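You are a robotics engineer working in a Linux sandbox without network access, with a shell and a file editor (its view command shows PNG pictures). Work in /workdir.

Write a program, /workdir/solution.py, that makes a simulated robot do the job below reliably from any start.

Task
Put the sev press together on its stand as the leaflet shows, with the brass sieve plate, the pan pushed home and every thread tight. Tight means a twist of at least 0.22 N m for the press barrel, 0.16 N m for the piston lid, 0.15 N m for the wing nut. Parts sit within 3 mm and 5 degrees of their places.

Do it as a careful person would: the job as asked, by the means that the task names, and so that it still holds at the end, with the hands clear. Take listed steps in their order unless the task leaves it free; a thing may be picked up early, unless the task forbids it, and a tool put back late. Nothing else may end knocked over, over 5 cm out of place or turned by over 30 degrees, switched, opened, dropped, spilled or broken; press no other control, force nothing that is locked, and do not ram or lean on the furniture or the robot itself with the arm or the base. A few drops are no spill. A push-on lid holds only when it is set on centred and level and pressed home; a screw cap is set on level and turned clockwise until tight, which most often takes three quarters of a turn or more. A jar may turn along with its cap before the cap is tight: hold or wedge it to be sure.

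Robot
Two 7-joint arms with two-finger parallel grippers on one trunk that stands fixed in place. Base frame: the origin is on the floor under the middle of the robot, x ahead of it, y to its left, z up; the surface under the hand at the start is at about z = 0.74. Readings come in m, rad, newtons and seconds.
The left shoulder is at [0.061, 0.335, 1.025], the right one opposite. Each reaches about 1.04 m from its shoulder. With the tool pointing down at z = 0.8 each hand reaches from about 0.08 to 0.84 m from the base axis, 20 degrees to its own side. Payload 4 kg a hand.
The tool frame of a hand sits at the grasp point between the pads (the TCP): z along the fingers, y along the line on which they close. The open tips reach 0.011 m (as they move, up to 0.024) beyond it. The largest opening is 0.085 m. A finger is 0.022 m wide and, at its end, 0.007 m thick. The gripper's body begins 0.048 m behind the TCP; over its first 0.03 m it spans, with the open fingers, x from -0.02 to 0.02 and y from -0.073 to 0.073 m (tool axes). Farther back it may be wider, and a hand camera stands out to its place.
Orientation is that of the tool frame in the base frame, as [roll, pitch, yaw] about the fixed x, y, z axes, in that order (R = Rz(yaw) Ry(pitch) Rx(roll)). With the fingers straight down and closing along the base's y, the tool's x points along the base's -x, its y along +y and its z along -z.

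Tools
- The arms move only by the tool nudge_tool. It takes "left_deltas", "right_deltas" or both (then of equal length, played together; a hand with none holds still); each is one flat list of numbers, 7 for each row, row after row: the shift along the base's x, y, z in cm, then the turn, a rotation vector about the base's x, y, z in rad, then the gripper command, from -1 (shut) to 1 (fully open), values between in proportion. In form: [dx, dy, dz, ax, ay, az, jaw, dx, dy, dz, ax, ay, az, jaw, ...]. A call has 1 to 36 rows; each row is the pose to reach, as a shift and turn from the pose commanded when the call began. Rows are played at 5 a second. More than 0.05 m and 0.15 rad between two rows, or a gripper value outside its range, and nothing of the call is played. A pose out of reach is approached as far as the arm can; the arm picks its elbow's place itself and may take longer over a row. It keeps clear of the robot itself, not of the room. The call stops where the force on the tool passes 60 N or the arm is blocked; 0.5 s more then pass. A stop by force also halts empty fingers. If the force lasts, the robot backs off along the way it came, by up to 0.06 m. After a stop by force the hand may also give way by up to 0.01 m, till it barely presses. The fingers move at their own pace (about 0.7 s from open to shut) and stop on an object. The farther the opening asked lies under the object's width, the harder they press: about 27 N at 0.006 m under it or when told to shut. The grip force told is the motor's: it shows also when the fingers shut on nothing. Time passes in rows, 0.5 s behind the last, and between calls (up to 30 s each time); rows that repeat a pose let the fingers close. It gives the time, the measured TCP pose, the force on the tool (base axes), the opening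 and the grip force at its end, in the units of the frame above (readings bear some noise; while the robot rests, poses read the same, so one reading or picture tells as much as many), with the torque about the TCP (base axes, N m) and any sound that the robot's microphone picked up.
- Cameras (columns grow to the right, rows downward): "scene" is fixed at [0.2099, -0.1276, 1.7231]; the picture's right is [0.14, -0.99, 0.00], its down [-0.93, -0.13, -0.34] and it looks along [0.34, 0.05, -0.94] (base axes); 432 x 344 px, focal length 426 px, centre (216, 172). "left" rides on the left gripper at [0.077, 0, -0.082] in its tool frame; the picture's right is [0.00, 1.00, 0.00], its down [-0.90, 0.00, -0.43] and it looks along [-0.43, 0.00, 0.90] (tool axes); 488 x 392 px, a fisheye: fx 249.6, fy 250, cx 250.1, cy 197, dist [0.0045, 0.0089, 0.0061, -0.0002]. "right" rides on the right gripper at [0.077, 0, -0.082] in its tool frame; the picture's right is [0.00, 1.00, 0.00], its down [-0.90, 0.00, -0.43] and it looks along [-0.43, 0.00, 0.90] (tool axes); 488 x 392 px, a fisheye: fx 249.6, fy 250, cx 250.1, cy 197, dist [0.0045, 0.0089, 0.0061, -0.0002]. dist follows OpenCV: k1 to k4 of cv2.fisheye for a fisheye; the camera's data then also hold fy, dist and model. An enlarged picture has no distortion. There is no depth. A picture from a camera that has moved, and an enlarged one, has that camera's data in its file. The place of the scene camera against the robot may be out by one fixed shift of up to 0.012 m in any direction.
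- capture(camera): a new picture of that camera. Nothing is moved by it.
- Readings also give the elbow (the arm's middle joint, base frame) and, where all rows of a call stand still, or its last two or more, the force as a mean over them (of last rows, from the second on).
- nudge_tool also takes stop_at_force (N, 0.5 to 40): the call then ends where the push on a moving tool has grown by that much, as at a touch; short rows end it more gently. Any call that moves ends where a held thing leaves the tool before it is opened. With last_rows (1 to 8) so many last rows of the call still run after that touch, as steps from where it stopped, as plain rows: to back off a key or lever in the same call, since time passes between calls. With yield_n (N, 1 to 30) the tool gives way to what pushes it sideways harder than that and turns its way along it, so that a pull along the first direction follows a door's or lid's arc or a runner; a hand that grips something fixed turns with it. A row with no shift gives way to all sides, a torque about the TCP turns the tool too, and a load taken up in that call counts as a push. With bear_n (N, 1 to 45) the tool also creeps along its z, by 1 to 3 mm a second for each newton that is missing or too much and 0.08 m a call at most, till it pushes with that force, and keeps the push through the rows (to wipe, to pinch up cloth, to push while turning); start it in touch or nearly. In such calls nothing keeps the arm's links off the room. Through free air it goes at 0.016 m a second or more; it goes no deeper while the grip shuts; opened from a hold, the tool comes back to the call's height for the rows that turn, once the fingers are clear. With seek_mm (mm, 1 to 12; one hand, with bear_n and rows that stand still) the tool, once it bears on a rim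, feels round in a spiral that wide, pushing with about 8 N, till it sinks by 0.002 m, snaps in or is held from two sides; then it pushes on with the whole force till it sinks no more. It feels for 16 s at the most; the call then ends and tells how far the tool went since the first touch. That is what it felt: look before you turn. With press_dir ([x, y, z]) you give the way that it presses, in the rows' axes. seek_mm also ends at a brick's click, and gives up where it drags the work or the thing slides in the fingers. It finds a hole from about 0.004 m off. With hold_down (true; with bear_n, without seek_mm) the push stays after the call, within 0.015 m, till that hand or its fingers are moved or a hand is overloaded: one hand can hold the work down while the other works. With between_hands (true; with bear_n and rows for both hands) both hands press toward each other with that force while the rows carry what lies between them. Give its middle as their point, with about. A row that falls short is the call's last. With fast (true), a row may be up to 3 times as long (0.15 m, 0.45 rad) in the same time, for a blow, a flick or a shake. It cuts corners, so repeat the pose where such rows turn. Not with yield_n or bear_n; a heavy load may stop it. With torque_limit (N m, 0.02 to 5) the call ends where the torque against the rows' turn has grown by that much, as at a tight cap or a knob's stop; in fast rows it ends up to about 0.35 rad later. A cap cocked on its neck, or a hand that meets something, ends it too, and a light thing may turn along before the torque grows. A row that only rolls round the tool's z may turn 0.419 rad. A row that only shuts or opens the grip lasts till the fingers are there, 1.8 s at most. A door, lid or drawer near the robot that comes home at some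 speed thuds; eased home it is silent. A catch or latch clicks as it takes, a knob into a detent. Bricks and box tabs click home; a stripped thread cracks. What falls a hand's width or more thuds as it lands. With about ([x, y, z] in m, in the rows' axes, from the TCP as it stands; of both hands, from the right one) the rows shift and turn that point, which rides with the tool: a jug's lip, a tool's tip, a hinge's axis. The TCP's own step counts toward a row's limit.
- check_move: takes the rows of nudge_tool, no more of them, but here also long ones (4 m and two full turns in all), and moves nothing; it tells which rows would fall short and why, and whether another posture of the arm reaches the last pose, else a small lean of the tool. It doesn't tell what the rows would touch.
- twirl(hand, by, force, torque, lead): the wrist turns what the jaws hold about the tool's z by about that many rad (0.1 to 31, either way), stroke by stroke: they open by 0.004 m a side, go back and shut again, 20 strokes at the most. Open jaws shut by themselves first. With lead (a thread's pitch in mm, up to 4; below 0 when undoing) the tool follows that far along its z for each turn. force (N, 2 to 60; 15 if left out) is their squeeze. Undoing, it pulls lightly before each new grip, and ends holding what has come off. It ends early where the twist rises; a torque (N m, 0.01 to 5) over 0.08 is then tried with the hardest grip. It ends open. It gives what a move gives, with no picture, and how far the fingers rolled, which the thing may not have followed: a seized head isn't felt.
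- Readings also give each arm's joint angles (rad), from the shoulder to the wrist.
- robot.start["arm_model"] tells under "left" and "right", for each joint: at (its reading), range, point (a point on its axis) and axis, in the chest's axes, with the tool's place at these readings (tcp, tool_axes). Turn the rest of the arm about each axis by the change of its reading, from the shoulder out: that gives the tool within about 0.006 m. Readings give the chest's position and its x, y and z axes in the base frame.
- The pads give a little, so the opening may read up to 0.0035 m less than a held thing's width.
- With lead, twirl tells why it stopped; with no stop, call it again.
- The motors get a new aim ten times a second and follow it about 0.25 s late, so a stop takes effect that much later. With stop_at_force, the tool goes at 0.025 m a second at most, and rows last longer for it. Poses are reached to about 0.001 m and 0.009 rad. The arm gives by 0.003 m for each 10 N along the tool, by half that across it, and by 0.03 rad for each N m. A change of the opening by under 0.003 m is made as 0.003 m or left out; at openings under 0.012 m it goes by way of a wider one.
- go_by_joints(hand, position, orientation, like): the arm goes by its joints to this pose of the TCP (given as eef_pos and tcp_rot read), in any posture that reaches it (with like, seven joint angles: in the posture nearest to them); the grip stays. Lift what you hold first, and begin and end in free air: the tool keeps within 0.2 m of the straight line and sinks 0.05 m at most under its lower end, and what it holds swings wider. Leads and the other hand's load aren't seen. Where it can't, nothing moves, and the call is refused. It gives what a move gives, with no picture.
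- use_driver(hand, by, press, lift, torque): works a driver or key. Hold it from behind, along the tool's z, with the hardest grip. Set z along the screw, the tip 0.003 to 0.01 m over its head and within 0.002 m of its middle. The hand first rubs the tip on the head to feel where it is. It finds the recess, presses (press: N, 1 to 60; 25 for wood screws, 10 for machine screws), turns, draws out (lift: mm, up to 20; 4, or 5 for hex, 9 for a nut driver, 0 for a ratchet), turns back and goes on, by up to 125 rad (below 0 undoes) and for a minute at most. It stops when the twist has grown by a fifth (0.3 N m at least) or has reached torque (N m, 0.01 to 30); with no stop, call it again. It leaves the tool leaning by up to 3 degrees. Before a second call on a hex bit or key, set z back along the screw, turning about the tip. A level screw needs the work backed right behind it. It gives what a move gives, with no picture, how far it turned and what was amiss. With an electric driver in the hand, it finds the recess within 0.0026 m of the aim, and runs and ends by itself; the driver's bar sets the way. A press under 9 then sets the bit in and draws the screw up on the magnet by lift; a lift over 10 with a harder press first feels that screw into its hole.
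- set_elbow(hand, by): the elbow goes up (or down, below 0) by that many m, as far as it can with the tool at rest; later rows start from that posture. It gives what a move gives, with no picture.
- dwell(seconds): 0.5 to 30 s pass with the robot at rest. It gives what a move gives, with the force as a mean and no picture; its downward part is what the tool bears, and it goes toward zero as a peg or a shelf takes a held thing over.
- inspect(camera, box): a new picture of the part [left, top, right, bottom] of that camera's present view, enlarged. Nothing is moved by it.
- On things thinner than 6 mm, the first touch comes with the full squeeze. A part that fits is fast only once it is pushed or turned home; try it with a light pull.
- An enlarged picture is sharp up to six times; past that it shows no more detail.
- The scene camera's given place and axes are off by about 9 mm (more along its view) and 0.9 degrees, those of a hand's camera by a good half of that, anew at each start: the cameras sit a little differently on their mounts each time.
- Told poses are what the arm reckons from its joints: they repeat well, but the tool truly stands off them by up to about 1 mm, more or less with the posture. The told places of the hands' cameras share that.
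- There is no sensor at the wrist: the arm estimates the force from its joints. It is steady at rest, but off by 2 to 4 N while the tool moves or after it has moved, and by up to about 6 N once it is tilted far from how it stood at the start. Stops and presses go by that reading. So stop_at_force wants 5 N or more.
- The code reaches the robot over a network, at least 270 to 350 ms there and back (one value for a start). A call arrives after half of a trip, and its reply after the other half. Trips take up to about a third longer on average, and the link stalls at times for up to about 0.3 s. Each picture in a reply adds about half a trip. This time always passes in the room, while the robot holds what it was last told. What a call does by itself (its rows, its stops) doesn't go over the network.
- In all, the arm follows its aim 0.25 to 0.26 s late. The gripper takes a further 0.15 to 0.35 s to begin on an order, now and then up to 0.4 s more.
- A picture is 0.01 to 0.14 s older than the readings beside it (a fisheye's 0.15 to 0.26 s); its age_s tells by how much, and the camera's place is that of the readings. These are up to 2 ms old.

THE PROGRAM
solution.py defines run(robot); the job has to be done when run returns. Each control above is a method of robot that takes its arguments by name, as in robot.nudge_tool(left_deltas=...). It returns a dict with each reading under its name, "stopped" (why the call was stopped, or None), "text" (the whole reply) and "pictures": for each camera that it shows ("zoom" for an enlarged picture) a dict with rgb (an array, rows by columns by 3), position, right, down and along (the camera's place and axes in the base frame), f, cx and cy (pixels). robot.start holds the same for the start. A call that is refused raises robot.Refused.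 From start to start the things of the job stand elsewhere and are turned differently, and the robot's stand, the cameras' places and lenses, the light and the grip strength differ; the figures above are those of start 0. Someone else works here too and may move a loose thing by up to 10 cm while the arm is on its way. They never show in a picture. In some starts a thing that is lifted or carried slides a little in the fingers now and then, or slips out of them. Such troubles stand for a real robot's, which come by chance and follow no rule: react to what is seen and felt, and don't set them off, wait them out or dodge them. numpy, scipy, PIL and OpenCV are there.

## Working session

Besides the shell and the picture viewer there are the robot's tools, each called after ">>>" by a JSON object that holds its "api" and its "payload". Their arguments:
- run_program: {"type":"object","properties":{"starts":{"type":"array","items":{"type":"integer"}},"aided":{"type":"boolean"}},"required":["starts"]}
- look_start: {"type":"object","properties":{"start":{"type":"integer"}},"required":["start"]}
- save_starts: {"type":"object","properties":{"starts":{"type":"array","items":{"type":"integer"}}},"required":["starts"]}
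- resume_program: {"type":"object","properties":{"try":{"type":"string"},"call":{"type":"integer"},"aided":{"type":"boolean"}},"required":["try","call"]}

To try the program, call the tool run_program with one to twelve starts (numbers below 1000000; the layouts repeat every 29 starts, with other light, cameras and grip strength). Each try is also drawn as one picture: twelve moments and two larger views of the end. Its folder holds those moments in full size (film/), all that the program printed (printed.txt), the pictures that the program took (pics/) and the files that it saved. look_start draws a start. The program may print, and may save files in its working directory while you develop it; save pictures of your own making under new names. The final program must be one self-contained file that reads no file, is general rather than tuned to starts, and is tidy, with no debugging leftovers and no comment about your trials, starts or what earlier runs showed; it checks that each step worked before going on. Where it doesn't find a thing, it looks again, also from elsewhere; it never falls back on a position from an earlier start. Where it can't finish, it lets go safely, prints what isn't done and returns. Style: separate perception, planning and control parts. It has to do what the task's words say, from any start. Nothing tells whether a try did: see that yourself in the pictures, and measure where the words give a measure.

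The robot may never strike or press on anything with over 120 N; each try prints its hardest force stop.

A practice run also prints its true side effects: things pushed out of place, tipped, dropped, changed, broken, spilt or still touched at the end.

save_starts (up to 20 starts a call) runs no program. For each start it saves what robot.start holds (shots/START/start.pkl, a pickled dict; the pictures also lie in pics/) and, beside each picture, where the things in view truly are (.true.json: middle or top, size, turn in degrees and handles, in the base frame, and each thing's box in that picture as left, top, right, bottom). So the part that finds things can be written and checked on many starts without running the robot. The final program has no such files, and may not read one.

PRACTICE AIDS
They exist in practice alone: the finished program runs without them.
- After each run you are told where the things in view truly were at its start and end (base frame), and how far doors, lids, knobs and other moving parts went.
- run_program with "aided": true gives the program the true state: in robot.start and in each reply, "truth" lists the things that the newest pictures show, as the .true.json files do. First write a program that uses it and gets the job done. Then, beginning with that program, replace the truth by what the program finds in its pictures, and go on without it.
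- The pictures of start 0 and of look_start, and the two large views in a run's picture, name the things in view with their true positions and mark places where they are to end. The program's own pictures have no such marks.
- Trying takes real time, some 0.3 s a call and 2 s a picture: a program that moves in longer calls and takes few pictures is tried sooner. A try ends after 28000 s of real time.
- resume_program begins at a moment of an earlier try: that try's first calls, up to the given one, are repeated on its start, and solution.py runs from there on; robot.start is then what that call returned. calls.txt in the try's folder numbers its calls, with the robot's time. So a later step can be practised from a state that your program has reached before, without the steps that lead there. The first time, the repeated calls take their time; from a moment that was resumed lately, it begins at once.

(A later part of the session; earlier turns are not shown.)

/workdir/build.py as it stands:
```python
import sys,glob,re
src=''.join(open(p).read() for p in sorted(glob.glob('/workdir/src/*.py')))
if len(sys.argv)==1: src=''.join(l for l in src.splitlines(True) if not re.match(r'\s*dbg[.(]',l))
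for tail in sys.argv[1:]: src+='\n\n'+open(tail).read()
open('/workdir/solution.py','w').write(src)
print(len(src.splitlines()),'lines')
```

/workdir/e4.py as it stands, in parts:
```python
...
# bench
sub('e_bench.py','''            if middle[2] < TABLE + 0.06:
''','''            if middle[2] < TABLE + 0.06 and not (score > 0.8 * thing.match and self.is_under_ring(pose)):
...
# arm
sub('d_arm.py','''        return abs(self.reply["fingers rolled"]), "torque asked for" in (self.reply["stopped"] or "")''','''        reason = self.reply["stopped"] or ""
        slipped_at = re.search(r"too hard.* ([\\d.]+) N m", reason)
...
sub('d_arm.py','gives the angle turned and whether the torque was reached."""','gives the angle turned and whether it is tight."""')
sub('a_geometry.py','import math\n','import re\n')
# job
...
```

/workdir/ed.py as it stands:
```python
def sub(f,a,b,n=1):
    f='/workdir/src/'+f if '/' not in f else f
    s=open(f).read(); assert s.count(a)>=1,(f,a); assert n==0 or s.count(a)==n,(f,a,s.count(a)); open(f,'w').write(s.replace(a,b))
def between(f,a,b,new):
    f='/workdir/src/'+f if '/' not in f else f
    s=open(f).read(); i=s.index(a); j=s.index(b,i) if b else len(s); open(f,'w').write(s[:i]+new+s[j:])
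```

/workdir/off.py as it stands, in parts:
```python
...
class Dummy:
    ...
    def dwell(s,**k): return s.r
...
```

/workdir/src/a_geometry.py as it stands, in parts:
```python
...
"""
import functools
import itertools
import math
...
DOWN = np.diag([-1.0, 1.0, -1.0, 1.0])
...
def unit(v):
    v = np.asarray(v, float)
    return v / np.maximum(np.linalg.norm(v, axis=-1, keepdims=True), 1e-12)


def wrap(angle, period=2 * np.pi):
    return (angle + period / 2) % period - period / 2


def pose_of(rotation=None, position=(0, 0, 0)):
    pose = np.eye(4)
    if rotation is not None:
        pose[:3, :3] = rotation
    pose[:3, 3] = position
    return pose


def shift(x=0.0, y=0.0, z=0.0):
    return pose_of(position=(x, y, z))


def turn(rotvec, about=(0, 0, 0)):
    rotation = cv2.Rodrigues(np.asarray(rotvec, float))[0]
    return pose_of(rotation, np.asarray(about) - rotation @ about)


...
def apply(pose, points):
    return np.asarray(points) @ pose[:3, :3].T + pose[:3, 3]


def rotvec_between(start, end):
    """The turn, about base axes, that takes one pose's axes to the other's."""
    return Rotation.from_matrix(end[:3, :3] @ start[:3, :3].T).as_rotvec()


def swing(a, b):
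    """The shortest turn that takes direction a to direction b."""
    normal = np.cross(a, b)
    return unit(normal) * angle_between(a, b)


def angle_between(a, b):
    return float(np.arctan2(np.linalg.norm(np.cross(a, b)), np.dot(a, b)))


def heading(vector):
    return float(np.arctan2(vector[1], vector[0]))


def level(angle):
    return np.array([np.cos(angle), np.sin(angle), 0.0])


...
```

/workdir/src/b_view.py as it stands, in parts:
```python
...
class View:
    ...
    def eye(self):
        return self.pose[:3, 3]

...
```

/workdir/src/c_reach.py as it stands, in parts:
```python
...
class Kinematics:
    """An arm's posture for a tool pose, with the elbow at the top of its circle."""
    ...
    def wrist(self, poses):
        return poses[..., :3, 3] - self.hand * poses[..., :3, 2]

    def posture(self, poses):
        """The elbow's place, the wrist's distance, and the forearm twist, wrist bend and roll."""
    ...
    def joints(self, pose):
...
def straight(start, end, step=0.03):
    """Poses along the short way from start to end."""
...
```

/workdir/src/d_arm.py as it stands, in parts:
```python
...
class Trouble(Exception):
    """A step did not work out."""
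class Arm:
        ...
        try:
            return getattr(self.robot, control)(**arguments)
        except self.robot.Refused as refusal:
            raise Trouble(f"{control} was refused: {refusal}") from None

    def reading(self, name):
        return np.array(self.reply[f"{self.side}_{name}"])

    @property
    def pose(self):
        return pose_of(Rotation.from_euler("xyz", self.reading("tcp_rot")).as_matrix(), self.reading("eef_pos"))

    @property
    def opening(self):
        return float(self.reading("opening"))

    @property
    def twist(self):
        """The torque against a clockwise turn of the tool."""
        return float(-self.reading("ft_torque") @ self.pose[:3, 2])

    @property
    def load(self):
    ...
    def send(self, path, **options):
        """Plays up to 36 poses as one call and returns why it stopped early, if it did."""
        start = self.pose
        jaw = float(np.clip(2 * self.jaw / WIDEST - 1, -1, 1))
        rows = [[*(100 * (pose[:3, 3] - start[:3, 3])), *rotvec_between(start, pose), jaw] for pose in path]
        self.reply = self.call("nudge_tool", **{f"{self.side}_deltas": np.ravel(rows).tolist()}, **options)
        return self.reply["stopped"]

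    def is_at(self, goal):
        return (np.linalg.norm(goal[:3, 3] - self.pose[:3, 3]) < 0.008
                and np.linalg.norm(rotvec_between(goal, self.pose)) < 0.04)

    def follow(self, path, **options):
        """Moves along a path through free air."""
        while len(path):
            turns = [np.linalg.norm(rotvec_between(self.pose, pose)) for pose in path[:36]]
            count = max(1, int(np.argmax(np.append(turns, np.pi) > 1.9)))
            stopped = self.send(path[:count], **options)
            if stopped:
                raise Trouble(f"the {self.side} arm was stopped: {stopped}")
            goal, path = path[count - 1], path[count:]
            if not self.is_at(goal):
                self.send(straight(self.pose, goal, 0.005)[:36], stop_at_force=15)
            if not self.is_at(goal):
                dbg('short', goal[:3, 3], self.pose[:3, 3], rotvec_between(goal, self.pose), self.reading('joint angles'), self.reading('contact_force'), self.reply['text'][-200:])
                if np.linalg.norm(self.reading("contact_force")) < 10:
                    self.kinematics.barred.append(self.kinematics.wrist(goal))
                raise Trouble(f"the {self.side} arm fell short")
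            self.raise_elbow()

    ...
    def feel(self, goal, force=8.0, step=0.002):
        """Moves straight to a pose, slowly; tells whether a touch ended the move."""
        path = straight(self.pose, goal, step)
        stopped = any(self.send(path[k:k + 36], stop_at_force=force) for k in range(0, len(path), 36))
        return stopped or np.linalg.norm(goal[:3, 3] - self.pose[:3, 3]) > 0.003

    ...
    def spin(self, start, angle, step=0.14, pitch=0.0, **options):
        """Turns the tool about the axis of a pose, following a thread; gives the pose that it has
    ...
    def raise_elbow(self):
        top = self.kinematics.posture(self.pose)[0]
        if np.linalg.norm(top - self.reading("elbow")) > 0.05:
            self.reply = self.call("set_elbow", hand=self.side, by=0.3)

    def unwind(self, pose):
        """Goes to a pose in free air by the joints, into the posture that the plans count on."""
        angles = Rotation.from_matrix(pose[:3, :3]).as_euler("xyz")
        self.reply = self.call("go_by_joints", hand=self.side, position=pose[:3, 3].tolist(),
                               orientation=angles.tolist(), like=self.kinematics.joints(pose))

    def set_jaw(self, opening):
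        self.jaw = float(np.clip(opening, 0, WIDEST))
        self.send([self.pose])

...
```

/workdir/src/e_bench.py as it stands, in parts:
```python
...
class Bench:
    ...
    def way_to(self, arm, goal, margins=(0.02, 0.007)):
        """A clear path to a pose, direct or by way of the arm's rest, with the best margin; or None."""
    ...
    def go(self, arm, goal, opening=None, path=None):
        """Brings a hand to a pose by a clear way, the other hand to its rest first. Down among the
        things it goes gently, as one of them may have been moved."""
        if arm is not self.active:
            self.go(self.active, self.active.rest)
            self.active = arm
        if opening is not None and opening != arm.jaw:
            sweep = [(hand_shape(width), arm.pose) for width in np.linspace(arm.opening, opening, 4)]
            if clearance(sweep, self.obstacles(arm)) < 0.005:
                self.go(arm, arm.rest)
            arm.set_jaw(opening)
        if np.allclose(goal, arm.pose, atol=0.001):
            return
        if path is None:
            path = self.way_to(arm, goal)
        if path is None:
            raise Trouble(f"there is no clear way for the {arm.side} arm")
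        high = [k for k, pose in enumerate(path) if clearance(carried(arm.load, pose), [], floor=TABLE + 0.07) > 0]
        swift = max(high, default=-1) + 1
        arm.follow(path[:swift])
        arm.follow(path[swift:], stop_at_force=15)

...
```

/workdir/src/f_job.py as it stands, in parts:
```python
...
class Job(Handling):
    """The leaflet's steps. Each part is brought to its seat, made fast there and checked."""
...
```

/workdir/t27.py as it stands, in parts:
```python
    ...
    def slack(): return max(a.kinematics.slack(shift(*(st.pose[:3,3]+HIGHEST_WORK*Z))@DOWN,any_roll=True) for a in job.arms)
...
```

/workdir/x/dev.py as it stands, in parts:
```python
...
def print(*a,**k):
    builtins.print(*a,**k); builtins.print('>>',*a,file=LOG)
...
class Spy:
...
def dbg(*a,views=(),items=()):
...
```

>>> {"api": "resume_program", "payload": {"try": "071_start121", "call": 285}}

```text
start 121: the program ran to its end; ended at 854 s after 0 calls; force stops 0; side effects: none; picture: runs/074_start121/film.png
truly, at the start (base frame, m): press stand middle [0.586, -0.045, 0.777], turned -102.0 degrees; catch pan middle [0.661, 0.233, 0.771], turned -92.0 degrees; lugged cup middle [0.549, 0.221, 0.762], turned -92.0 degrees; brass sieve plate middle [0.604, 0.119, 0.759], turned -92.0 degrees; crank middle [0.461, -0.341, 0.759], turned 52.0 degrees; press barrel middle [0.62, -0.191, 0.775], turned -74.0 degrees; piston lid middle [0.721, -0.308, 0.779], turned -43.0 degrees; wing nut middle [0.568, -0.314, 0.757], turned 73.0 degrees; barrel board middle [0.606, -0.28, 0.748], turned -90.0 degrees; steel slot plate middle [0.679, 0.117, 0.759], turned -92.0 degrees; cup and plate board middle [0.616, 0.179, 0.749], turned -92.0 degrees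; press leaflet middle [0.894, -0.048, 0.873], turned -88.0 degrees
truly, at the end (base frame, m): press stand middle [0.586, -0.045, 0.777], turned -102.0 degrees; catch pan middle [0.603, -0.05, 0.769], turned -102.0 degrees; lugged cup middle [0.613, -0.05, 0.808], turned -102.0 degrees; brass sieve plate middle [0.613, -0.05, 0.805], turned -90.0 degrees; crank middle [0.461, -0.341, 0.759], turned 52.0 degrees; press barrel middle [0.613, -0.05, 0.844], turned -17.0 degrees; piston lid middle [0.398, 0.082, 0.77], turned -30.0 degrees; wing nut middle [0.569, -0.312, 0.757], turned 73.0 degrees; barrel board middle [0.606, -0.28, 0.748], turned -90.0 degrees; cup and plate board middle [0.616, 0.179, 0.749], turned -92.0 degrees
{'eef_pos': [0.4202, 0.3799, 1.0594], 'tcp_rot': [-3.142, 0.002, 0.0], 'contact_force': [0.9, 0.3, 0.6], 'mean force': [0.9, 0.35, 0.48], 'ft_torque': [-0.08, 0.26, -0.13], 'opening': 0.0815, 'grasp_force': 0.0, 'joint angles': [-1.002, 0.302, -1.127, 1.641, -2.864, -1.377, 2.979], 'elbow': [0.117, 0.436, 1.428], "joints allow a turn about the tool's z of": [0.873, -6.109]}
```

```bash
cd /workdir && python - <<'E'
from ed import *
sub('d_arm.py','''    @property
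    def load(self):''','''    @property
    def flipped(self):
        """Whether the wrist has bent over to its other side, where the plans do not hold."""
        return self.reading("joint angles")[5] < 0

    @property
    def load(self):''')
sub('d_arm.py','''                if np.linalg.norm(self.reading("contact_force")) < 10:
''','''                if np.linalg.norm(self.reading("contact_force")) < 10 and not self.flipped:
''')
sub('d_arm.py','''        stopped = any(self.send(path[k:k + 36], stop_at_force=force) for k in range(0, len(path), 36))
        return stopped or''','''        parts = [path[k:k + 36] for k in range(0, len(path), 36)]
        stopped = any(self.send(part, stop_at_force=force) or not self.is_at(part[-1]) for part in parts)
        return stopped or''')
sub('d_arm.py','''    def set_jaw(self, opening):''','''    def unflip(self):
        """Lifts the hand high over the table and brings the wrist back to its usual side."""
        high = shift(z=0.05) @ self.rest
        for x in (self.pose[0, 3], high[0, 3]):
            self.feel(pose_of(self.pose[:3, :3], (x, self.pose[1, 3], high[2, 3])), 15.0, 0.02)
            dbg('unflip', self.pose[:3, 3], self.reading('joint angles'), self.reading('elbow'), self.reply['stopped'])
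        if self.pose[2, 3] < self.rest[2, 3] - 0.02:
            raise Trouble(f"the {self.side} hand cannot be lifted")
        self.unwind(high)
        dbg('unflip', self.pose[:3, 3], self.reading('joint angles'), self.reading('elbow'), self.reply['stopped'])

    def set_jaw(self, opening):''')
sub('e_bench.py','''            return
        if path is None:
            path = self.way_to(arm, goal)
''','''            return
        if arm.flipped:
            arm.unflip()
            path = None
        if path is None:
            path = self.way_to(arm, goal)
''')
E
cat > x/r8.py <<'E'
def run(robot):
    first=pickle.load(open('/workdir/shots/121/start.pkl','rb'))
    spy=Spy(robot); spy.start=spy.first=first; spy.n=0; job=spy.job=Job(spy)
    r=spy.dwell(seconds=.5)
    for a in job.arms: a.reply=r; a.jaw=a.opening
    a=job.arms[0]
    if a.reading('grasp_force')>10: a.jaw=.0529
    try: a.unflip()
    finally: builtins.print(open('log.txt').read(), a.reply['text'][-300:], a.opening)
E
python build.py x/dev.py x/r8.py
```

```text
2645 lines
```

>>> {"api": "save_starts", "payload": {"starts": [121]}}

```text
shots/121: start.pkl, pics/000_scene.true.json, pics/000_right.true.json, pics/000_left.true.json
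```

>>> {"api": "resume_program", "payload": {"try": "071_start121", "call": 300}}

```text
start 121: the program crashed; ended at 903 s after 4 calls; force stops 0; side effects: press lid is still touched; picture: runs/076_start121/film.png
truly, at the start (base frame, m): press stand middle [0.586, -0.045, 0.777], turned -102.0 degrees; catch pan middle [0.661, 0.233, 0.771], turned -92.0 degrees; lugged cup middle [0.549, 0.221, 0.762], turned -92.0 degrees; brass sieve plate middle [0.604, 0.119, 0.759], turned -92.0 degrees; crank middle [0.461, -0.341, 0.759], turned 52.0 degrees; press barrel middle [0.62, -0.191, 0.775], turned -74.0 degrees; piston lid middle [0.721, -0.308, 0.779], turned -43.0 degrees; wing nut middle [0.568, -0.314, 0.757], turned 73.0 degrees; barrel board middle [0.606, -0.28, 0.748], turned -90.0 degrees; steel slot plate middle [0.679, 0.117, 0.759], turned -92.0 degrees; cup and plate board middle [0.616, 0.179, 0.749], turned -92.0 degrees; press leaflet middle [0.894, -0.048, 0.873], turned -88.0 degrees
truly, at the end (base frame, m): press stand middle [0.586, -0.045, 0.777], turned -102.0 degrees; catch pan middle [0.603, -0.05, 0.769], turned -102.0 degrees; lugged cup middle [0.613, -0.05, 0.808], turned -102.0 degrees; crank middle [0.461, -0.341, 0.759], turned 52.0 degrees; press barrel middle [0.613, -0.05, 0.844], turned -17.0 degrees; piston lid middle [0.427, -0.12, 1.125], turned 157.0 degrees; wing nut middle [0.569, -0.312, 0.757], turned 73.0 degrees; barrel board middle [0.606, -0.28, 0.748], turned -90.0 degrees
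2 unflip [ 0.4  -0.11  1.11] [ 0.17  1.44 -2.45  1.25 -1.87 -1.76  2.94] [0.47 0.28 1.08]
3 unflip [ 0.42 -0.11  1.11] [ 0.17  1.43 -2.44  1.18 -1.86 -1.78  3.  ] [0.47 0.28 1.09]
 2
right_grasp_force: 0.0
right_joint angles: [0.202, 0.136, 0.398, 1.677, -0.051, 1.34, 0.208]
right_elbow: [0.1189, -0.324, 1.4409]
left joints allow a turn about the tool's z of: [0.0, -6.283]
chest position: [-0.0001, 0.0001, 1.0249]
chest axes: [[1.0, 0.0, 0.0], [0.0, 1.0, 0.0], [0.0, 0.0, 1.0]] 0.0587
Traceback (most recent call last):
  File "solution.py", line 2644, in run
    try: a.unflip()
         ~~~~~~~~^^
  File "solution.py", line 1736, in unflip
    self.unwind(high)
    ~~~~~~~~~~~^^^^^^
  File "solution.py", line 1725, in unwind
    self.reply = self.call("go_by_joints", hand=self.side, position=pose[:3, 3].tolist(),
                 ~~~~~~~~~^^^^^^^^^^^^^^^^^^^^^^^^^^^^^^^^^^^^^^^^^^^^^^^^^^^^^^^^^^^^^^^
  File "solution.py", line 1595, in call
    raise Trouble(f"{control} was refused: {refusal}") from None
<run_path>.Trouble: go_by_joints was refused: it found no way there; nothing moved
```

```bash
cd /workdir && cat > t28.py <<'E'
from lib import *
import pickle
s=pickle.load(open('shots/121/start.pkl','rb')); m=s['arm_model']['left']; chest=np.array(s['chest position'])
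print(s['left_joint angles'],s['right_joint angles'])
K=Kinematics(m,chest)
def fk(q):
    T=np.eye(4)
    for p,a,q0,qq in zip(m['point'],m['axis'],m['at'],q): T=T@turn(np.array(a)*(qq-q0),np.array(p))
    return shift(*chest)@T@pose_of(np.array(m['tool_axes']).T,m['tcp'])
states=[[0.17,1.43,-2.44,1.18,-1.86,-1.78,3.],[-1.002,0.302,-1.127,1.641,-2.864,-1.377,2.979],[-0.567,1.0,-1.25,1.6,-2.653,-0.876,1.407]]
rest=shift(.42,.38,1.11)@turn(Z*np.pi)@DOWN
print(fk(K.joints(rest)).round(2))
for q in states:
    a=fk(q)[:3,3]; print(a.round(2))
    for pitch in (0,.4,.7,1.0,1.3):
      out=[]
      for dz in (0,-.1):
        g=turn(-Y*pitch,K.wrist(rest))@shift(z=dz)@rest; qg=np.array(K.joints(g)); b=g[:3,3]
        P=np.array([fk(np.array(q)*(1-t)+qg*t)[:3,3] for t in np.linspace(0,1,30)])
        tt=np.clip((P-a)@(b-a)/((b-a)@(b-a)+1e-9),0,1); d=np.linalg.norm(P-a-tt[:,None]*(b-a),axis=1).max()
        out.append(f'{b.round(2)} bend {qg[5]:.2f} off {d:.2f} sink {min(a[2],b[2])-P[:,2].min():.2f}')
      print('  ',pitch,*out)
E
python t28.py
```

```text
[0.241, 0.628, -0.522, 1.037, 0.297, 1.543, 2.456] [-0.618, 0.529, -1.075, 1.548, 0.473, 1.347, 2.635]
[[ 1.    0.    0.    0.42]
 [ 0.   -1.   -0.    0.38]
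 [ 0.    0.   -1.    1.11]
 [ 0.    0.    0.    1.  ]]
[ 0.42 -0.11  1.11]
   0 [0.42 0.38 1.11] bend 1.50 off 0.30 sink 0.02 [0.42 0.38 1.01] bend 1.18 off 0.25 sink 0.01
   0.4 [0.54 0.38 1.13] bend 1.10 off 0.31 sink 0.00 [0.58 0.38 1.04] bend 0.83 off 0.29 sink 0.00
   0.7 [0.62 0.38 1.18] bend 0.81 off 0.31 sink 0.00 [0.68 0.38 1.11] bend 0.61 off 0.30 sink 0.01
   1.0 [0.68 0.38 1.25] bend 0.51 off 0.30 sink 0.00 [0.76 0.38 1.2 ] bend 0.40 off 0.29 sink 0.02
   1.3 [0.72 0.38 1.34] bend 0.24 off 0.26 sink 0.01 [0.81 0.38 1.31] bend 0.21 off 0.26 sink 0.02
[0.42 0.38 1.06]
   0 [0.42 0.38 1.11] bend 1.50 off 0.38 sink 0.00 [0.42 0.38 1.01] bend 1.18 off 0.35 sink -0.00
   0.4 [0.54 0.38 1.13] bend 1.10 off 0.28 sink 0.00 [0.58 0.38 1.04] bend 0.83 off 0.26 sink -0.00
   0.7 [0.62 0.38 1.18] bend 0.81 off 0.20 sink 0.00 [0.68 0.38 1.11] bend 0.61 off 0.20 sink 0.00
   1.0 [0.68 0.38 1.25] bend 0.51 off 0.16 sink 0.00 [0.76 0.38 1.2 ] bend 0.40 off 0.18 sink 0.00
   1.3 [0.72 0.38 1.34] bend 0.24 off 0.17 sink 0.00 [0.81 0.38 1.31] bend 0.21 off 0.18 sink 0.00
[0.55 0.12 0.92]
   0 [0.42 0.38 1.11] bend 1.50 off 0.30 sink 0.00 [0.42 0.38 1.01] bend 1.18 off 0.23 sink 0.01
   0.4 [0.54 0.38 1.13] bend 1.10 off 0.27 sink 0.01 [0.58 0.38 1.04] bend 0.83 off 0.23 sink 0.02
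   0.7 [0.62 0.38 1.18] bend 0.81 off 0.21 sink 0.01 [0.68 0.38 1.11] bend 0.61 off 0.17 sink 0.02
   1.0 [0.68 0.38 1.25] bend 0.51 off 0.18 sink 0.01 [0.76 0.38 1.2 ] bend 0.40 off 0.15 sink 0.02
   1.3 [0.72 0.38 1.34] bend 0.24 off 0.18 sink 0.01 [0.81 0.38 1.31] bend 0.21 off 0.17 sink 0.02
```

```bash
cd /workdir && python - <<'E'
from ed import *
sub('d_arm.py','''        self.unwind(high)
''','''        wrist = self.kinematics.wrist(self.pose)
        unbend = turn(0.75 * swing(self.pose[:3, 2], unit(wrist - self.reading("elbow"))), wrist)
        self.send(straight(self.pose, unbend @ self.pose))
        dbg('unflip', self.pose[:3, 3], self.reading('joint angles'), self.reading('elbow'), self.reply['stopped'])
        self.unwind(turn(-Y, self.kinematics.wrist(self.rest)) @ self.rest)
''')
sub('d_arm.py','''"""Lifts the hand high over the table and brings the wrist back to its usual side."""''','''"""Lifts the hand high over the table and brings the wrist back to its usual side. The wrist is
        nearly straight before and after, which keeps the hand's swing small."""''')
E
python build.py x/dev.py x/r8.py
cat >> t28.py <<'E'
print()
for q in states:
    q=np.array(q); q[5]*=.25; a=fk(q)[:3,3]
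    g=turn(-Y,K.wrist(shift(z=-.05)@rest))@shift(z=-.05)@rest; qg=np.array(K.joints(g)); b=g[:3,3]
    P=np.array([fk(q*(1-t)+qg*t)[:3,3] for t in np.linspace(0,1,30)])
    tt=np.clip((P-a)@(b-a)/((b-a)@(b-a)+1e-9),0,1); d=np.linalg.norm(P-a-tt[:,None]*(b-a),axis=1).max()
    print(a.round(2),f'{b.round(2)} bend {qg[5]:.2f} off {d:.2f} sink {min(a[2],b[2])-P[:,2].min():.2f}',K.slack(g))
E
python t28.py | tail -3
```

```text
2650 lines
[ 0.53 -0.2   1.46] [0.68 0.38 1.2 ] bend 0.36 off 0.24 sink 0.03 -0.0038355924320039704
[0.68 0.34 1.21] [0.68 0.38 1.2 ] bend 0.36 off 0.08 sink -0.00 -0.0038355924320039704
[0.7  0.07 1.03] [0.68 0.38 1.2 ] bend 0.36 off 0.07 sink 0.01 -0.0038355924320039704
```

>>> {"api": "resume_program", "payload": {"try": "071_start121", "call": 300}}

```text
start 121: the program crashed; ended at 906 s after 5 calls; force stops 0; side effects: press lid is still touched; picture: runs/077_start121/film.png
truly, at the start (base frame, m): press stand middle [0.586, -0.045, 0.777], turned -102.0 degrees; catch pan middle [0.661, 0.233, 0.771], turned -92.0 degrees; lugged cup middle [0.549, 0.221, 0.762], turned -92.0 degrees; brass sieve plate middle [0.604, 0.119, 0.759], turned -92.0 degrees; crank middle [0.461, -0.341, 0.759], turned 52.0 degrees; press barrel middle [0.62, -0.191, 0.775], turned -74.0 degrees; piston lid middle [0.721, -0.308, 0.779], turned -43.0 degrees; wing nut middle [0.568, -0.314, 0.757], turned 73.0 degrees; barrel board middle [0.606, -0.28, 0.748], turned -90.0 degrees; steel slot plate middle [0.679, 0.117, 0.759], turned -92.0 degrees; cup and plate board middle [0.616, 0.179, 0.749], turned -92.0 degrees; press leaflet middle [0.894, -0.048, 0.873], turned -88.0 degrees
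truly, at the end (base frame, m): press stand middle [0.586, -0.045, 0.777], turned -102.0 degrees; catch pan middle [0.603, -0.05, 0.769], turned -102.0 degrees; lugged cup middle [0.613, -0.05, 0.808], turned -102.0 degrees; crank middle [0.461, -0.341, 0.759], turned 52.0 degrees; press barrel middle [0.613, -0.05, 0.844], turned -17.0 degrees; piston lid middle [0.548, -0.181, 1.48], turned 162.0 degrees; wing nut middle [0.569, -0.312, 0.757], turned 73.0 degrees; barrel board middle [0.606, -0.28, 0.748], turned -90.0 degrees
2 unflip [ 0.4  -0.11  1.11] [ 0.17  1.44 -2.45  1.25 -1.87 -1.76  2.94] [0.47 0.28 1.08]
3 unflip [ 0.42 -0.11  1.11] [ 0.17  1.43 -2.44  1.18 -1.86 -1.78  3.  ] [0.47 0.28 1.09]
4 unflip [ 0.54 -0.19  1.47] [ 0.28  1.5  -2.67  1.18 -1.6  -0.6   2.93] [0.47 0.23 1.06]
 ight_grasp_force: 0.1
right_joint angles: [0.202, 0.136, 0.398, 1.677, -0.051, 1.34, 0.208]
right_elbow: [0.1189, -0.324, 1.4409]
left joints allow a turn about the tool's z of: [0.0, -6.283]
chest position: [0.0, 0.0001, 1.0249]
chest axes: [[1.0, 0.0, -0.0001], [0.0, 1.0, 0.0], [0.0001, 0.0, 1.0]] 0.0587
Traceback (most recent call last):
  File "solution.py", line 2649, in run
    try: a.unflip()
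         ~~~~~~~~^^
  File "solution.py", line 1741, in unflip
    self.unwind(turn(-Y, self.kinematics.wrist(self.rest)) @ self.rest)
    ~~~~~~~~~~~^^^^^^^^^^^^^^^^^^^^^^^^^^^^^^^^^^^^^^^^^^^^^^^^^^^^^^^^
  File "solution.py", line 1725, in unwind
    self.reply = self.call("go_by_joints", hand=self.side, position=pose[:3, 3].tolist(),
                 ~~~~~~~~~^^^^^^^^^^^^^^^^^^^^^^^^^^^^^^^^^^^^^^^^^^^^^^^^^^^^^^^^^^^^^^^
  File "solution.py", line 1595, in call
    raise Trouble(f"{control} was refused: {refusal}") from None
<run_path>.Trouble: go_by_joints was refused: it found no way there; nothing moved
```

```bash
cd /workdir && cat > t29.py <<'E'
exec(open('t28.py').read().split('states=')[0])
from scipy.optimize import least_squares
rng=np.random.default_rng(0); R=np.array(m['range'])
rest=shift(.42,.38,1.06)@turn(Z*np.pi)@DOWN
def elbow(q):
    T=np.eye(4)
    for p,a,q0,qq in list(zip(m['point'],m['axis'],m['at'],q))[:3]: T=T@turn(np.array(a)*(qq-q0),np.array(p))
    return apply(shift(*chest)@T,np.array(m['point'][3]))
S=[np.array([0.17,1.43,-2.44,1.18,-1.86,-1.78,3.]),np.array([-1.002,0.302,-1.127,1.641,-2.864,-1.377,2.979])]
while len(S)<40:
    g=shift(.42,rng.uniform(-.15,.45),1.11)@turn(level(rng.uniform(0,7))*rng.uniform(0,1.2))@turn(Z*rng.uniform(0,7))@DOWN
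    if K.slack(g,any_roll=True)<0: continue
    q=np.array(K.joints(g)); q[5]*=-1; q[4]=wrap(q[4]+np.pi,2*np.pi); q[6]=wrap(q[6]+np.pi,2*np.pi); q[2]=rng.uniform(-1.5,1.5)
    r=least_squares(lambda q:np.r_[(fk(q)-g)[:3,3],.2*rotvec_between(fk(q),g)],np.clip(q,R[:,0]+.01,R[:,1]-.01),bounds=R.T,max_nfev=30)
    if r.cost<1e-6 and r.x[5]<0: S.append(r.x)
def judge(q,g):
    a=fk(q)[:3,3]; b=g[:3,3]; qg=np.array(K.joints(g))
    P=np.array([fk(q*(1-t)+qg*t)[:3,3] for t in np.linspace(0,1,20)])
    tt=np.clip((P-a)@(b-a)/((b-a)@(b-a)+1e-9),0,1); d=np.linalg.norm(P-a-tt[:,None]*(b-a),axis=1).max()
    return d,min(a[2],b[2])-P[:,2].min(),b[2]
for name in('rest','here'):
  for bend in(.3,.45,.7):
    out=[]
    for q in S:
        q=q.copy(); q[5]*=.3; p=fk(q); w=K.wrist(p if name=='here' else rest)
        f=unit(w-K.posture(p if name=='here' else rest)[0])
        g=shift(*w)@turn(Z*heading(f))@turn(-Y*(angle_between(f,-Z)-bend))@pose_of(rest[:3,:3])@shift(z=K.hand)
        out.append(judge(q,g))
    out=np.array(out); print(name,bend,((out[:,0]<.19)&(out[:,1]<.045)).mean(),out.max(0).round(2),out[:,2].min().round(2),out[0].round(2))
E
time python t29.py
```

```text
[0.241, 0.628, -0.522, 1.037, 0.297, 1.543, 2.456] [-0.618, 0.529, -1.075, 1.548, 0.473, 1.347, 2.635]
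rest 0.3 0.975 [0.22 0.04 1.21] 1.21 [0.22 0.04 1.21]
rest 0.45 0.9 [0.22 0.03 1.17] 1.17 [0.22 0.03 1.17]
rest 0.7 0.775 [0.26 0.02 1.12] 1.12 [0.23 0.02 1.12]
here 0.3 0.975 [0.27 0.04 1.37] 0.96 [0.27 0.04 1.19]
here 0.45 0.975 [0.28 0.03 1.32] 0.94 [0.28 0.03 1.15]
here 0.7 0.975 [0.29 0.02 1.25] 0.92 [0.29 0.02 1.09]
real	0m14.256s
user	0m13.811s
sys	0m0.111s
```

```bash
cd /workdir && python - <<'E'
from ed import *
between('d_arm.py','    def unflip(self):','    def set_jaw(','''    def unflip(self):
        """Lifts the hand high over the table and brings the wrist back to its usual side, if there is
        a way. The wrist is nearly straight before and after, which keeps the hand's swing small."""
        for x in (self.pose[0, 3], self.rest[0, 3]):
            self.feel(pose_of(self.pose[:3, :3], (x, self.pose[1, 3], self.rest[2, 3] + 0.05)), 15.0, 0.02)
        lifted, wrist = self.pose, self.kinematics.wrist(self.pose)
        if lifted[2, 3] < self.rest[2, 3] - 0.02:
            raise Trouble(f"the {self.side} hand cannot be lifted")
        unbend = turn(0.75 * swing(lifted[:3, 2], unit(wrist - self.reading("elbow"))), wrist)
        self.send(straight(lifted, unbend @ lifted))
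        dbg('unflip', self.pose[:3, 3], self.reading('joint angles'), self.reading('elbow'), self.reply['stopped'])
        with contextlib.suppress(Trouble):
            self.unwind(turn(-Y, self.kinematics.wrist(self.rest)) @ self.rest)
        dbg('unflip', self.pose[:3, 3], self.reading('joint angles'), self.reading('elbow'), self.reply['stopped'])
        self.follow(straight(self.pose, lifted if self.flipped else self.rest))
        dbg('unflip', self.pose[:3, 3], self.reading('joint angles'), self.reading('elbow'), self.reply['stopped'])

''')
sub('a_geometry.py','import functools\n','import contextlib\nimport functools\n')
E
head -30 src/a_geometry.py; python build.py x/dev.py x/r8.py
```

```text
"""Assembles the sev press: pan, cup, sieve plate, barrel, lid, crank and wing nut on the stand.

The file has five parts: geometry (shapes of the things and the hand), perception (poses from
pictures), planning (reach, clearance, grasps), control (arm moves) and the job itself.
Poses are 4 x 4 matrices in the base frame. Shapes are written in mm; all else is in m.
"""
import contextlib
import functools
import itertools
import math
import re
from dataclasses import dataclass

import cv2
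import numpy as np
from scipy.spatial.transform import Rotation

# ======================================================================================
# Geometry
# ======================================================================================

MM = 0.001
X, Y, Z = np.eye(3)
TABLE = 0.74
WIDEST = 0.085
MOUNT = np.array([[0, -0.90254, -0.43061, 0.077], [1, 0, 0, 0], [0, -0.43061, 0.90254, -0.082], [0, 0, 0, 1]])
DOWN = np.diag([-1.0, 1.0, -1.0, 1.0])
BRASS, STEEL, GREEN, RED, WOOD, BLACK, PAPER = range(7)


2652 lines
```

>>> {"api": "resume_program", "payload": {"try": "071_start121", "call": 297}}

```text
start 121: the program ran to its end; ended at 903 s after 7 calls; force stops 0; side effects: press lid is still touched; picture: runs/078_start121/film.png
truly, at the start (base frame, m): press stand middle [0.586, -0.045, 0.777], turned -102.0 degrees; catch pan middle [0.661, 0.233, 0.771], turned -92.0 degrees; lugged cup middle [0.549, 0.221, 0.762], turned -92.0 degrees; brass sieve plate middle [0.604, 0.119, 0.759], turned -92.0 degrees; crank middle [0.461, -0.341, 0.759], turned 52.0 degrees; press barrel middle [0.62, -0.191, 0.775], turned -74.0 degrees; piston lid middle [0.721, -0.308, 0.779], turned -43.0 degrees; wing nut middle [0.568, -0.314, 0.757], turned 73.0 degrees; barrel board middle [0.606, -0.28, 0.748], turned -90.0 degrees; steel slot plate middle [0.679, 0.117, 0.759], turned -92.0 degrees; cup and plate board middle [0.616, 0.179, 0.749], turned -92.0 degrees; press leaflet middle [0.894, -0.048, 0.873], turned -88.0 degrees
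truly, at the end (base frame, m): press stand middle [0.586, -0.045, 0.777], turned -102.0 degrees; catch pan middle [0.603, -0.05, 0.769], turned -102.0 degrees; lugged cup middle [0.613, -0.05, 0.808], turned -102.0 degrees; crank middle [0.461, -0.341, 0.759], turned 52.0 degrees; press barrel middle [0.613, -0.05, 0.844], turned -17.0 degrees; piston lid middle [0.429, 0.082, 1.099], turned -30.0 degrees; wing nut middle [0.569, -0.312, 0.757], turned 73.0 degrees; barrel board middle [0.606, -0.28, 0.748], turned -90.0 degrees; cup and plate board middle [0.616, 0.179, 0.749], turned -92.0 degrees; steel slot plate middle [0.679, 0.117, 0.759], turned -92.0 degrees
4 unflip [ 0.63 -0.04  1.33] [-0.47  1.11 -1.87  1.38 -2.51 -0.4   0.84] [0.39 0.51 1.22]
5 unflip [ 0.63 -0.04  1.33] [-0.47  1.11 -1.87  1.38 -2.51 -0.4   0.84] [0.39 0.51 1.22]
7 unflip [0.42 0.07 1.11] [-0.52  0.86 -1.49  1.39 -3.04 -1.37  1.3 ] [0.33 0.5  1.3 ]
 1.3]
right_ft_torque: [-0.24, 0.03, 0.01]
right_opening: 0.0742
right_grasp_force: 0.0
right_joint angles: [0.202, 0.136, 0.398, 1.677, -0.051, 1.34, 0.208]
right_elbow: [0.1189, -0.324, 1.4409]
chest position: [-0.0001, 0.0001, 1.0249]
chest axes: [[1.0, 0.0, 0.0], [0.0, 1.0, 0.0], [0.0, 0.0, 1.0]] 0.0587
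```

```bash
cd /workdir && cat > x/r9.py <<'E'
def run(robot):
    first=pickle.load(open('/workdir/shots/121/start.pkl','rb'))
    spy=Spy(robot); spy.start=spy.first=first; spy.n=0; job=spy.job=Job(spy)
    r=spy.dwell(seconds=.5)
    for a in job.arms: a.reply=r; a.jaw=a.opening
    a=job.arms[0]; K=a.kinematics
    if a.reading('grasp_force')>10: a.jaw=.0529
    def show(t): print(t,a.pose[:3,3].round(2),a.reading('joint angles').round(2),a.reading('elbow').round(2))
    def attempt(tag,g,like=None):
        try:
            a.reply=robot.go_by_joints(hand='left',position=g[:3,3].tolist(),orientation=Rotation.from_matrix(g[:3,:3]).as_euler('xyz').tolist(),like=K.joints(g) if like is None else list(map(float,like)))
            show(tag); return not a.flipped
        except robot.Refused as e: print(tag,str(e)[:60])
    for x in (a.pose[0,3],.42): a.feel(pose_of(a.pose[:3,:3],(x,a.pose[1,3],1.11)),15.,.02)
    show('lifted')
    for stage in range(2):
        for name,base in (('rest',a.rest),('here',pose_of(a.rest[:3,:3],(.45,.15,1.08)))):
            for p in (0,.5,.8,1.0):
                if attempt(f'{stage} {name} {p}',turn(-Y*p,K.wrist(base))@base): return
        if attempt(f'{stage} same',a.pose): return
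        w=K.wrist(a.pose); a.send(straight(a.pose,turn(.75*swing(a.pose[:3,2],unit(w-a.reading('elbow'))),w)@a.pose)); show('unbent')
E
python build.py x/dev.py x/r9.py
```

```text
2664 lines
```

>>> {"api": "resume_program", "payload": {"try": "071_start121", "call": 297}}

```text
start 121: the program ran to its end; ended at 907 s after 23 calls; force stops 0; side effects: press lid is still touched; picture: runs/079_start121/film.png
truly, at the start (base frame, m): press stand middle [0.586, -0.045, 0.777], turned -102.0 degrees; catch pan middle [0.661, 0.233, 0.771], turned -92.0 degrees; lugged cup middle [0.549, 0.221, 0.762], turned -92.0 degrees; brass sieve plate middle [0.604, 0.119, 0.759], turned -92.0 degrees; crank middle [0.461, -0.341, 0.759], turned 52.0 degrees; press barrel middle [0.62, -0.191, 0.775], turned -74.0 degrees; piston lid middle [0.721, -0.308, 0.779], turned -43.0 degrees; wing nut middle [0.568, -0.314, 0.757], turned 73.0 degrees; barrel board middle [0.606, -0.28, 0.748], turned -90.0 degrees; steel slot plate middle [0.679, 0.117, 0.759], turned -92.0 degrees; cup and plate board middle [0.616, 0.179, 0.749], turned -92.0 degrees; press leaflet middle [0.894, -0.048, 0.873], turned -88.0 degrees
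truly, at the end (base frame, m): press stand middle [0.586, -0.045, 0.777], turned -102.0 degrees; catch pan middle [0.603, -0.05, 0.769], turned -102.0 degrees; lugged cup middle [0.613, -0.05, 0.808], turned -102.0 degrees; crank middle [0.461, -0.341, 0.759], turned 52.0 degrees; press barrel middle [0.613, -0.05, 0.844], turned -17.0 degrees; piston lid middle [0.667, -0.007, 1.395], turned 51.0 degrees; wing nut middle [0.569, -0.312, 0.757], turned 73.0 degrees; barrel board middle [0.606, -0.28, 0.748], turned -90.0 degrees
lifted [0.42 0.07 1.11] [-0.49  1.06 -1.78  1.38 -2.74 -1.44  1.03] [0.37 0.51 1.24]
0 rest 0 it found no way there; nothing moved
0 rest 0.5 it found no way there; nothing moved
0 rest 0.8 it found no way there; nothing moved
0 rest 1.0 it found no way there; nothing moved
0 here 0 it found no way there; nothing moved
0 here 0.5 it found no way there; nothing moved
0 here 0.8 it found no way there; nothing moved
0 here 1.0 it found no way there; nothing moved
0 same it found no way there; nothing moved
unbent [ 0.63 -0.04  1.33] [-0.47  1.11 -1.87  1.38 -2.5  -0.39  0.84] [0.39 0.51 1.22]
1 rest 0 it found no way there; nothing moved
1 rest 0.5 it found no way there; nothing moved
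1 rest 0.8 it found no way there; nothing moved
1 rest 1.0 it found no way there; nothing moved
1 here 0 it found no way there; nothing moved
1 here 0.5 it found no way there; nothing moved
1 here 0.8 it found no way there; nothing moved
1 here 1.0 it found no way there; nothing moved
1 same it found no way there; nothing moved
unbent [ 0.66 -0.01  1.41] [-0.47  1.13 -1.89  1.38 -2.44 -0.1   0.8 ] [0.39 0.51 1.21]
```

```bash
cd /workdir && python - <<'E'
from ed import *
between('d_arm.py','    def unflip(self):','    def set_jaw(','''    def unflip(self):
        """High over the table, bends the wrist back through straight and untwists the forearm."""
        wrist = self.kinematics.wrist
        self.feel(shift(z=wrist(self.rest)[2] + 0.04 - wrist(self.pose)[2]) @ self.pose, 15.0, 0.02)
        self.feel(shift(self.rest[0, 3] - self.pose[0, 3]) @ self.pose, 15.0, 0.02)
        if wrist(self.pose)[2] < wrist(self.rest)[2] - 0.03:
            raise Trouble(f"the {self.side} hand cannot be lifted")
        bend = swing(self.pose[:3, 2], self.forearm)
        dbg('unflip', self.pose[:3, 3], self.reading('joint angles'), self.reading('elbow'), self.reply['stopped'])
        self.swivel(bend + 0.5 * unit(bend))
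        if not self.flipped:
            self.swivel(-self.kinematics.outward * self.reading("joint angles")[4] * self.forearm)
        self.raise_elbow()
        dbg('unflip', self.pose[:3, 3], self.reading('joint angles'), self.reading('elbow'), self.reply['stopped'])

    def swivel(self, rotvec):
        """Turns the hand about the wrist."""
        start, wrist = self.pose, self.kinematics.wrist(self.pose)
        for shares in np.linspace(0, 1, 49)[1:].reshape(2, -1):
            self.send([turn(share * rotvec, wrist) @ start for share in shares])
            dbg('unflip', self.pose[:3, 3], self.reading('joint angles'), self.reading('elbow'), self.reply['stopped'])

''')
sub('d_arm.py','''    @property
    def flipped(self):''','''    @property
    def forearm(self):
        return unit(self.kinematics.wrist(self.pose) - self.reading("elbow"))

    @property
    def flipped(self):''')
sub('a_geometry.py','import contextlib\n','')
E
python build.py x/dev.py x/r8.py
```

```text
2660 lines
```

>>> {"api": "resume_program", "payload": {"try": "071_start121", "call": 297}}

```text
start 121: the program ran to its end; ended at 924 s after 8 calls; force stops 0; side effects: press lid is still touched; picture: runs/080_start121/film.png
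truly, at the start (base frame, m): press stand middle [0.586, -0.045, 0.777], turned -102.0 degrees; catch pan middle [0.661, 0.233, 0.771], turned -92.0 degrees; lugged cup middle [0.549, 0.221, 0.762], turned -92.0 degrees; brass sieve plate middle [0.604, 0.119, 0.759], turned -92.0 degrees; crank middle [0.461, -0.341, 0.759], turned 52.0 degrees; press barrel middle [0.62, -0.191, 0.775], turned -74.0 degrees; piston lid middle [0.721, -0.308, 0.779], turned -43.0 degrees; wing nut middle [0.568, -0.314, 0.757], turned 73.0 degrees; barrel board middle [0.606, -0.28, 0.748], turned -90.0 degrees; steel slot plate middle [0.679, 0.117, 0.759], turned -92.0 degrees; cup and plate board middle [0.616, 0.179, 0.749], turned -92.0 degrees; press leaflet middle [0.894, -0.048, 0.873], turned -88.0 degrees
truly, at the end (base frame, m): press stand middle [0.586, -0.045, 0.777], turned -102.0 degrees; catch pan middle [0.603, -0.05, 0.769], turned -102.0 degrees; lugged cup middle [0.613, -0.05, 0.808], turned -102.0 degrees; crank middle [0.461, -0.341, 0.759], turned 52.0 degrees; press barrel middle [0.613, -0.05, 0.844], turned -17.0 degrees; piston lid middle [0.574, -0.034, 1.49], turned 177.0 degrees; wing nut middle [0.569, -0.312, 0.757], turned 73.0 degrees; barrel board middle [0.606, -0.28, 0.748], turned -90.0 degrees
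3 unflip [0.42 0.07 1.19] [-0.41  1.   -1.9   1.16 -2.72 -1.63  0.93] [0.38 0.48 1.26]
4 unflip [ 0.6  -0.04  1.42] [-0.39  1.04 -1.98  1.17 -2.58 -0.59  0.83] [0.39 0.48 1.24]
5 unflip [0.71 0.16 1.64] [-0.43  0.97 -1.86  1.17 -2.68  0.52  0.8 ] [0.37 0.48 1.27]
6 unflip [0.56 0.05 1.64] [-0.45  0.89 -1.7   1.16 -1.54  0.66  0.85] [0.34 0.48 1.3 ]
7 unflip [ 0.57 -0.04  1.47] [-0.46  0.71 -1.38  1.17 -0.96  0.7   1.42] [0.3  0.46 1.35]
8 unflip [ 0.57 -0.04  1.47] [ 0.    0.4  -0.25  1.19 -1.7   1.19  1.56] [0.22 0.34 1.41]
 1.1]
right_ft_torque: [-0.18, -0.1, 0.02]
right_opening: 0.0742
right_grasp_force: 0.1
right_joint angles: [0.202, 0.136, 0.396, 1.677, -0.051, 1.34, 0.208]
right_elbow: [0.1189, -0.324, 1.4409]
chest position: [-0.0001, 0.0001, 1.0249]
chest axes: [[1.0, 0.0, 0.0], [0.0, 1.0, 0.0], [0.0, 0.0, 1.0]] 0.0587
```

```bash
cd /workdir && python - <<'E'
from ed import *
sub('/workdir/x/r8.py','''    try: a.unflip()
    finally: builtins.print(open('log.txt').read(), a.reply['text'][-300:], a.opening)''','''    try: job.go(a,shift(.05,-.2)@a.rest)
    finally: builtins.print(open('log.txt').read(), a.reading('joint angles'),a.pose[:3,3], a.opening)''')
E
python build.py x/dev.py x/r8.py
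```

```text
2660 lines
```

>>> {"api": "resume_program", "payload": {"try": "071_start121", "call": 300}}

```text
start 121: the program crashed; ended at 935 s after 10 calls; force stops 0; side effects: press lid is still touched; picture: runs/081_start121/film.png
truly, at the start (base frame, m): press stand middle [0.586, -0.045, 0.777], turned -102.0 degrees; catch pan middle [0.661, 0.233, 0.771], turned -92.0 degrees; lugged cup middle [0.549, 0.221, 0.762], turned -92.0 degrees; brass sieve plate middle [0.604, 0.119, 0.759], turned -92.0 degrees; crank middle [0.461, -0.341, 0.759], turned 52.0 degrees; press barrel middle [0.62, -0.191, 0.775], turned -74.0 degrees; piston lid middle [0.721, -0.308, 0.779], turned -43.0 degrees; wing nut middle [0.568, -0.314, 0.757], turned 73.0 degrees; barrel board middle [0.606, -0.28, 0.748], turned -90.0 degrees; steel slot plate middle [0.679, 0.117, 0.759], turned -92.0 degrees; cup and plate board middle [0.616, 0.179, 0.749], turned -92.0 degrees; press leaflet middle [0.894, -0.048, 0.873], turned -88.0 degrees
truly, at the end (base frame, m): press stand middle [0.586, -0.045, 0.777], turned -102.0 degrees; catch pan middle [0.603, -0.05, 0.769], turned -102.0 degrees; lugged cup middle [0.613, -0.05, 0.808], turned -102.0 degrees; crank middle [0.461, -0.341, 0.759], turned 52.0 degrees; press barrel middle [0.613, -0.05, 0.844], turned -17.0 degrees; piston lid middle [0.428, -0.034, 1.36], turned -8.0 degrees; wing nut middle [0.569, -0.312, 0.757], turned 73.0 degrees; barrel board middle [0.606, -0.28, 0.748], turned -90.0 degrees
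3 unflip [ 0.42 -0.11  1.19] [ 0.22  1.25 -2.46  0.94 -1.9  -1.86  3.05] [0.45 0.26 1.16]
4 unflip [ 0.53 -0.21  1.5 ] [ 0.33  1.31 -2.72  0.94 -1.61 -0.83  3.  ] [0.45 0.21 1.14]
5 unflip [0.64 0.05 1.7 ] [ 0.1   1.13 -2.1   0.93 -2.13  0.72  2.87] [0.44 0.31 1.21]
6 unflip [ 0.45 -0.03  1.69] [ 0.04  0.98 -1.74  0.92 -1.49  0.94  2.96] [0.41 0.33 1.26]
7 unflip [ 0.41 -0.17  1.55] [ 0.06  1.06 -1.93  0.93 -0.32  0.72  3.07] [0.42 0.32 1.24]
8 unflip [ 0.41 -0.17  1.55] [ 0.06  1.06 -1.93  0.94 -0.33  0.72  3.07] [0.43 0.32 1.23]
10 short [0.45 0.05 1.24] [ 0.43 -0.05  1.38] [-0.24  0.75  0.34] [ 0.21  1.25 -3.05  0.91  1.41  1.81  3.06] [-0.6 -0.6 -4.6] bow: [0.1189, -0.324, 1.4409]
left joints allow a turn about the tool's z of: [0.0, -6.283
 [ 0.211  1.253 -3.051  0.911  1.407  1.808  3.061] [ 0.4315 -0.0468  1.3752] 0.0587
Traceback (most recent call last):
  File "solution.py", line 2659, in run
    try: job.go(a,shift(.05,-.2)@a.rest)
         ~~~~~~^^^^^^^^^^^^^^^^^^^^^^^^^
  File "solution.py", line 1850, in go
    arm.follow(path[:swift])
    ~~~~~~~~~~^^^^^^^^^^^^^^
  File "solution.py", line 1667, in follow
    raise Trouble(f"the {self.side} arm fell short")
<run_path>.Trouble: the left arm fell short
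```

>>> {"api": "resume_program", "payload": {"try": "071_start121", "call": 285}}

```text
start 121: the program ran to its end; ended at 889 s after 9 calls; force stops 0; side effects: none; picture: runs/082_start121/film.png
truly, at the start (base frame, m): press stand middle [0.586, -0.045, 0.777], turned -102.0 degrees; catch pan middle [0.661, 0.233, 0.771], turned -92.0 degrees; lugged cup middle [0.549, 0.221, 0.762], turned -92.0 degrees; brass sieve plate middle [0.604, 0.119, 0.759], turned -92.0 degrees; crank middle [0.461, -0.341, 0.759], turned 52.0 degrees; press barrel middle [0.62, -0.191, 0.775], turned -74.0 degrees; piston lid middle [0.721, -0.308, 0.779], turned -43.0 degrees; wing nut middle [0.568, -0.314, 0.757], turned 73.0 degrees; barrel board middle [0.606, -0.28, 0.748], turned -90.0 degrees; steel slot plate middle [0.679, 0.117, 0.759], turned -92.0 degrees; cup and plate board middle [0.616, 0.179, 0.749], turned -92.0 degrees; press leaflet middle [0.894, -0.048, 0.873], turned -88.0 degrees
truly, at the end (base frame, m): press stand middle [0.586, -0.045, 0.777], turned -102.0 degrees; catch pan middle [0.603, -0.05, 0.769], turned -102.0 degrees; lugged cup middle [0.613, -0.05, 0.808], turned -102.0 degrees; crank middle [0.461, -0.341, 0.759], turned 52.0 degrees; press barrel middle [0.613, -0.05, 0.844], turned -17.0 degrees; piston lid middle [0.398, 0.082, 0.77], turned -30.0 degrees; wing nut middle [0.569, -0.312, 0.757], turned 73.0 degrees; cup and plate board middle [0.616, 0.179, 0.749], turned -92.0 degrees; steel slot plate middle [0.679, 0.117, 0.759], turned -92.0 degrees; barrel board middle [0.606, -0.28, 0.748], turned -90.0 degrees
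3 unflip [0.42 0.38 1.1 ] [-1.1   0.39 -1.38  1.53 -2.76 -1.54  2.86] [0.12 0.47 1.42]
4 unflip [0.67 0.3  1.25] [-1.1   0.59 -1.66  1.52 -2.25 -0.68  2.49] [0.15 0.54 1.38]
5 unflip [0.68 0.3  1.55] [-0.93  0.23 -1.    1.53 -2.59  0.61  2.44] [0.11 0.41 1.44]
6 unflip [0.66 0.18 1.38] [-0.88  0.22 -0.92  1.54 -1.37  0.64  2.5 ] [0.11 0.4  1.44]
7 unflip [0.66 0.32 1.22] [-0.67  0.17 -0.64  1.54 -0.29  0.62  2.68] [0.11 0.38 1.44]
7 unflip [0.66 0.32 1.22] [-0.67  0.17 -0.64  1.54 -0.29  0.62  2.68] [0.11 0.38 1.44]
 [ 0.15   0.321 -0.274  1.44   0.086  1.389 -0.426] [0.4702 0.1809 1.06  ] 0.0815
```

```bash
cd /workdir && python - <<'E'
from ed import *
between('d_arm.py','    def unflip(self):','    def swivel(','''    def unflip(self):
        """High over the table, unrolls the hand, bends the wrist back through straight and untwists
        the forearm."""
        wrist, outward = self.kinematics.wrist, self.kinematics.outward
        self.feel(shift(z=wrist(self.rest)[2] + 0.04 - wrist(self.pose)[2]) @ self.pose, 15.0, 0.02)
        self.feel(shift(self.rest[0, 3] - self.pose[0, 3]) @ self.pose, 15.0, 0.02)
        if wrist(self.pose)[2] < wrist(self.rest)[2] - 0.03:
            raise Trouble(f"the {self.side} hand cannot be lifted")
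        self.spin(self.pose, -outward * self.joints[6])
        bend = swing(self.pose[:3, 2], self.forearm)
        dbg('unflip', self.pose[:3, 3], self.joints, self.reading('elbow'), self.reply['stopped'])
        self.swivel(bend + 0.5 * unit(bend))
        if not self.flipped:
            self.swivel(-outward * self.joints[4] * self.forearm)
        self.raise_elbow()
        dbg('unflip', self.pose[:3, 3], self.joints, self.reading('elbow'), self.reply['stopped'])

''')
sub('d_arm.py','''    @property
    def forearm(self):''','''    @property
    def joints(self):
        return self.reading("joint angles")

    @property
    def forearm(self):''')
sub('d_arm.py','return self.reading("joint angles")[5] < 0','return self.joints[5] < 0')
E
python build.py x/dev.py x/r8.py
```

```text
2666 lines
```

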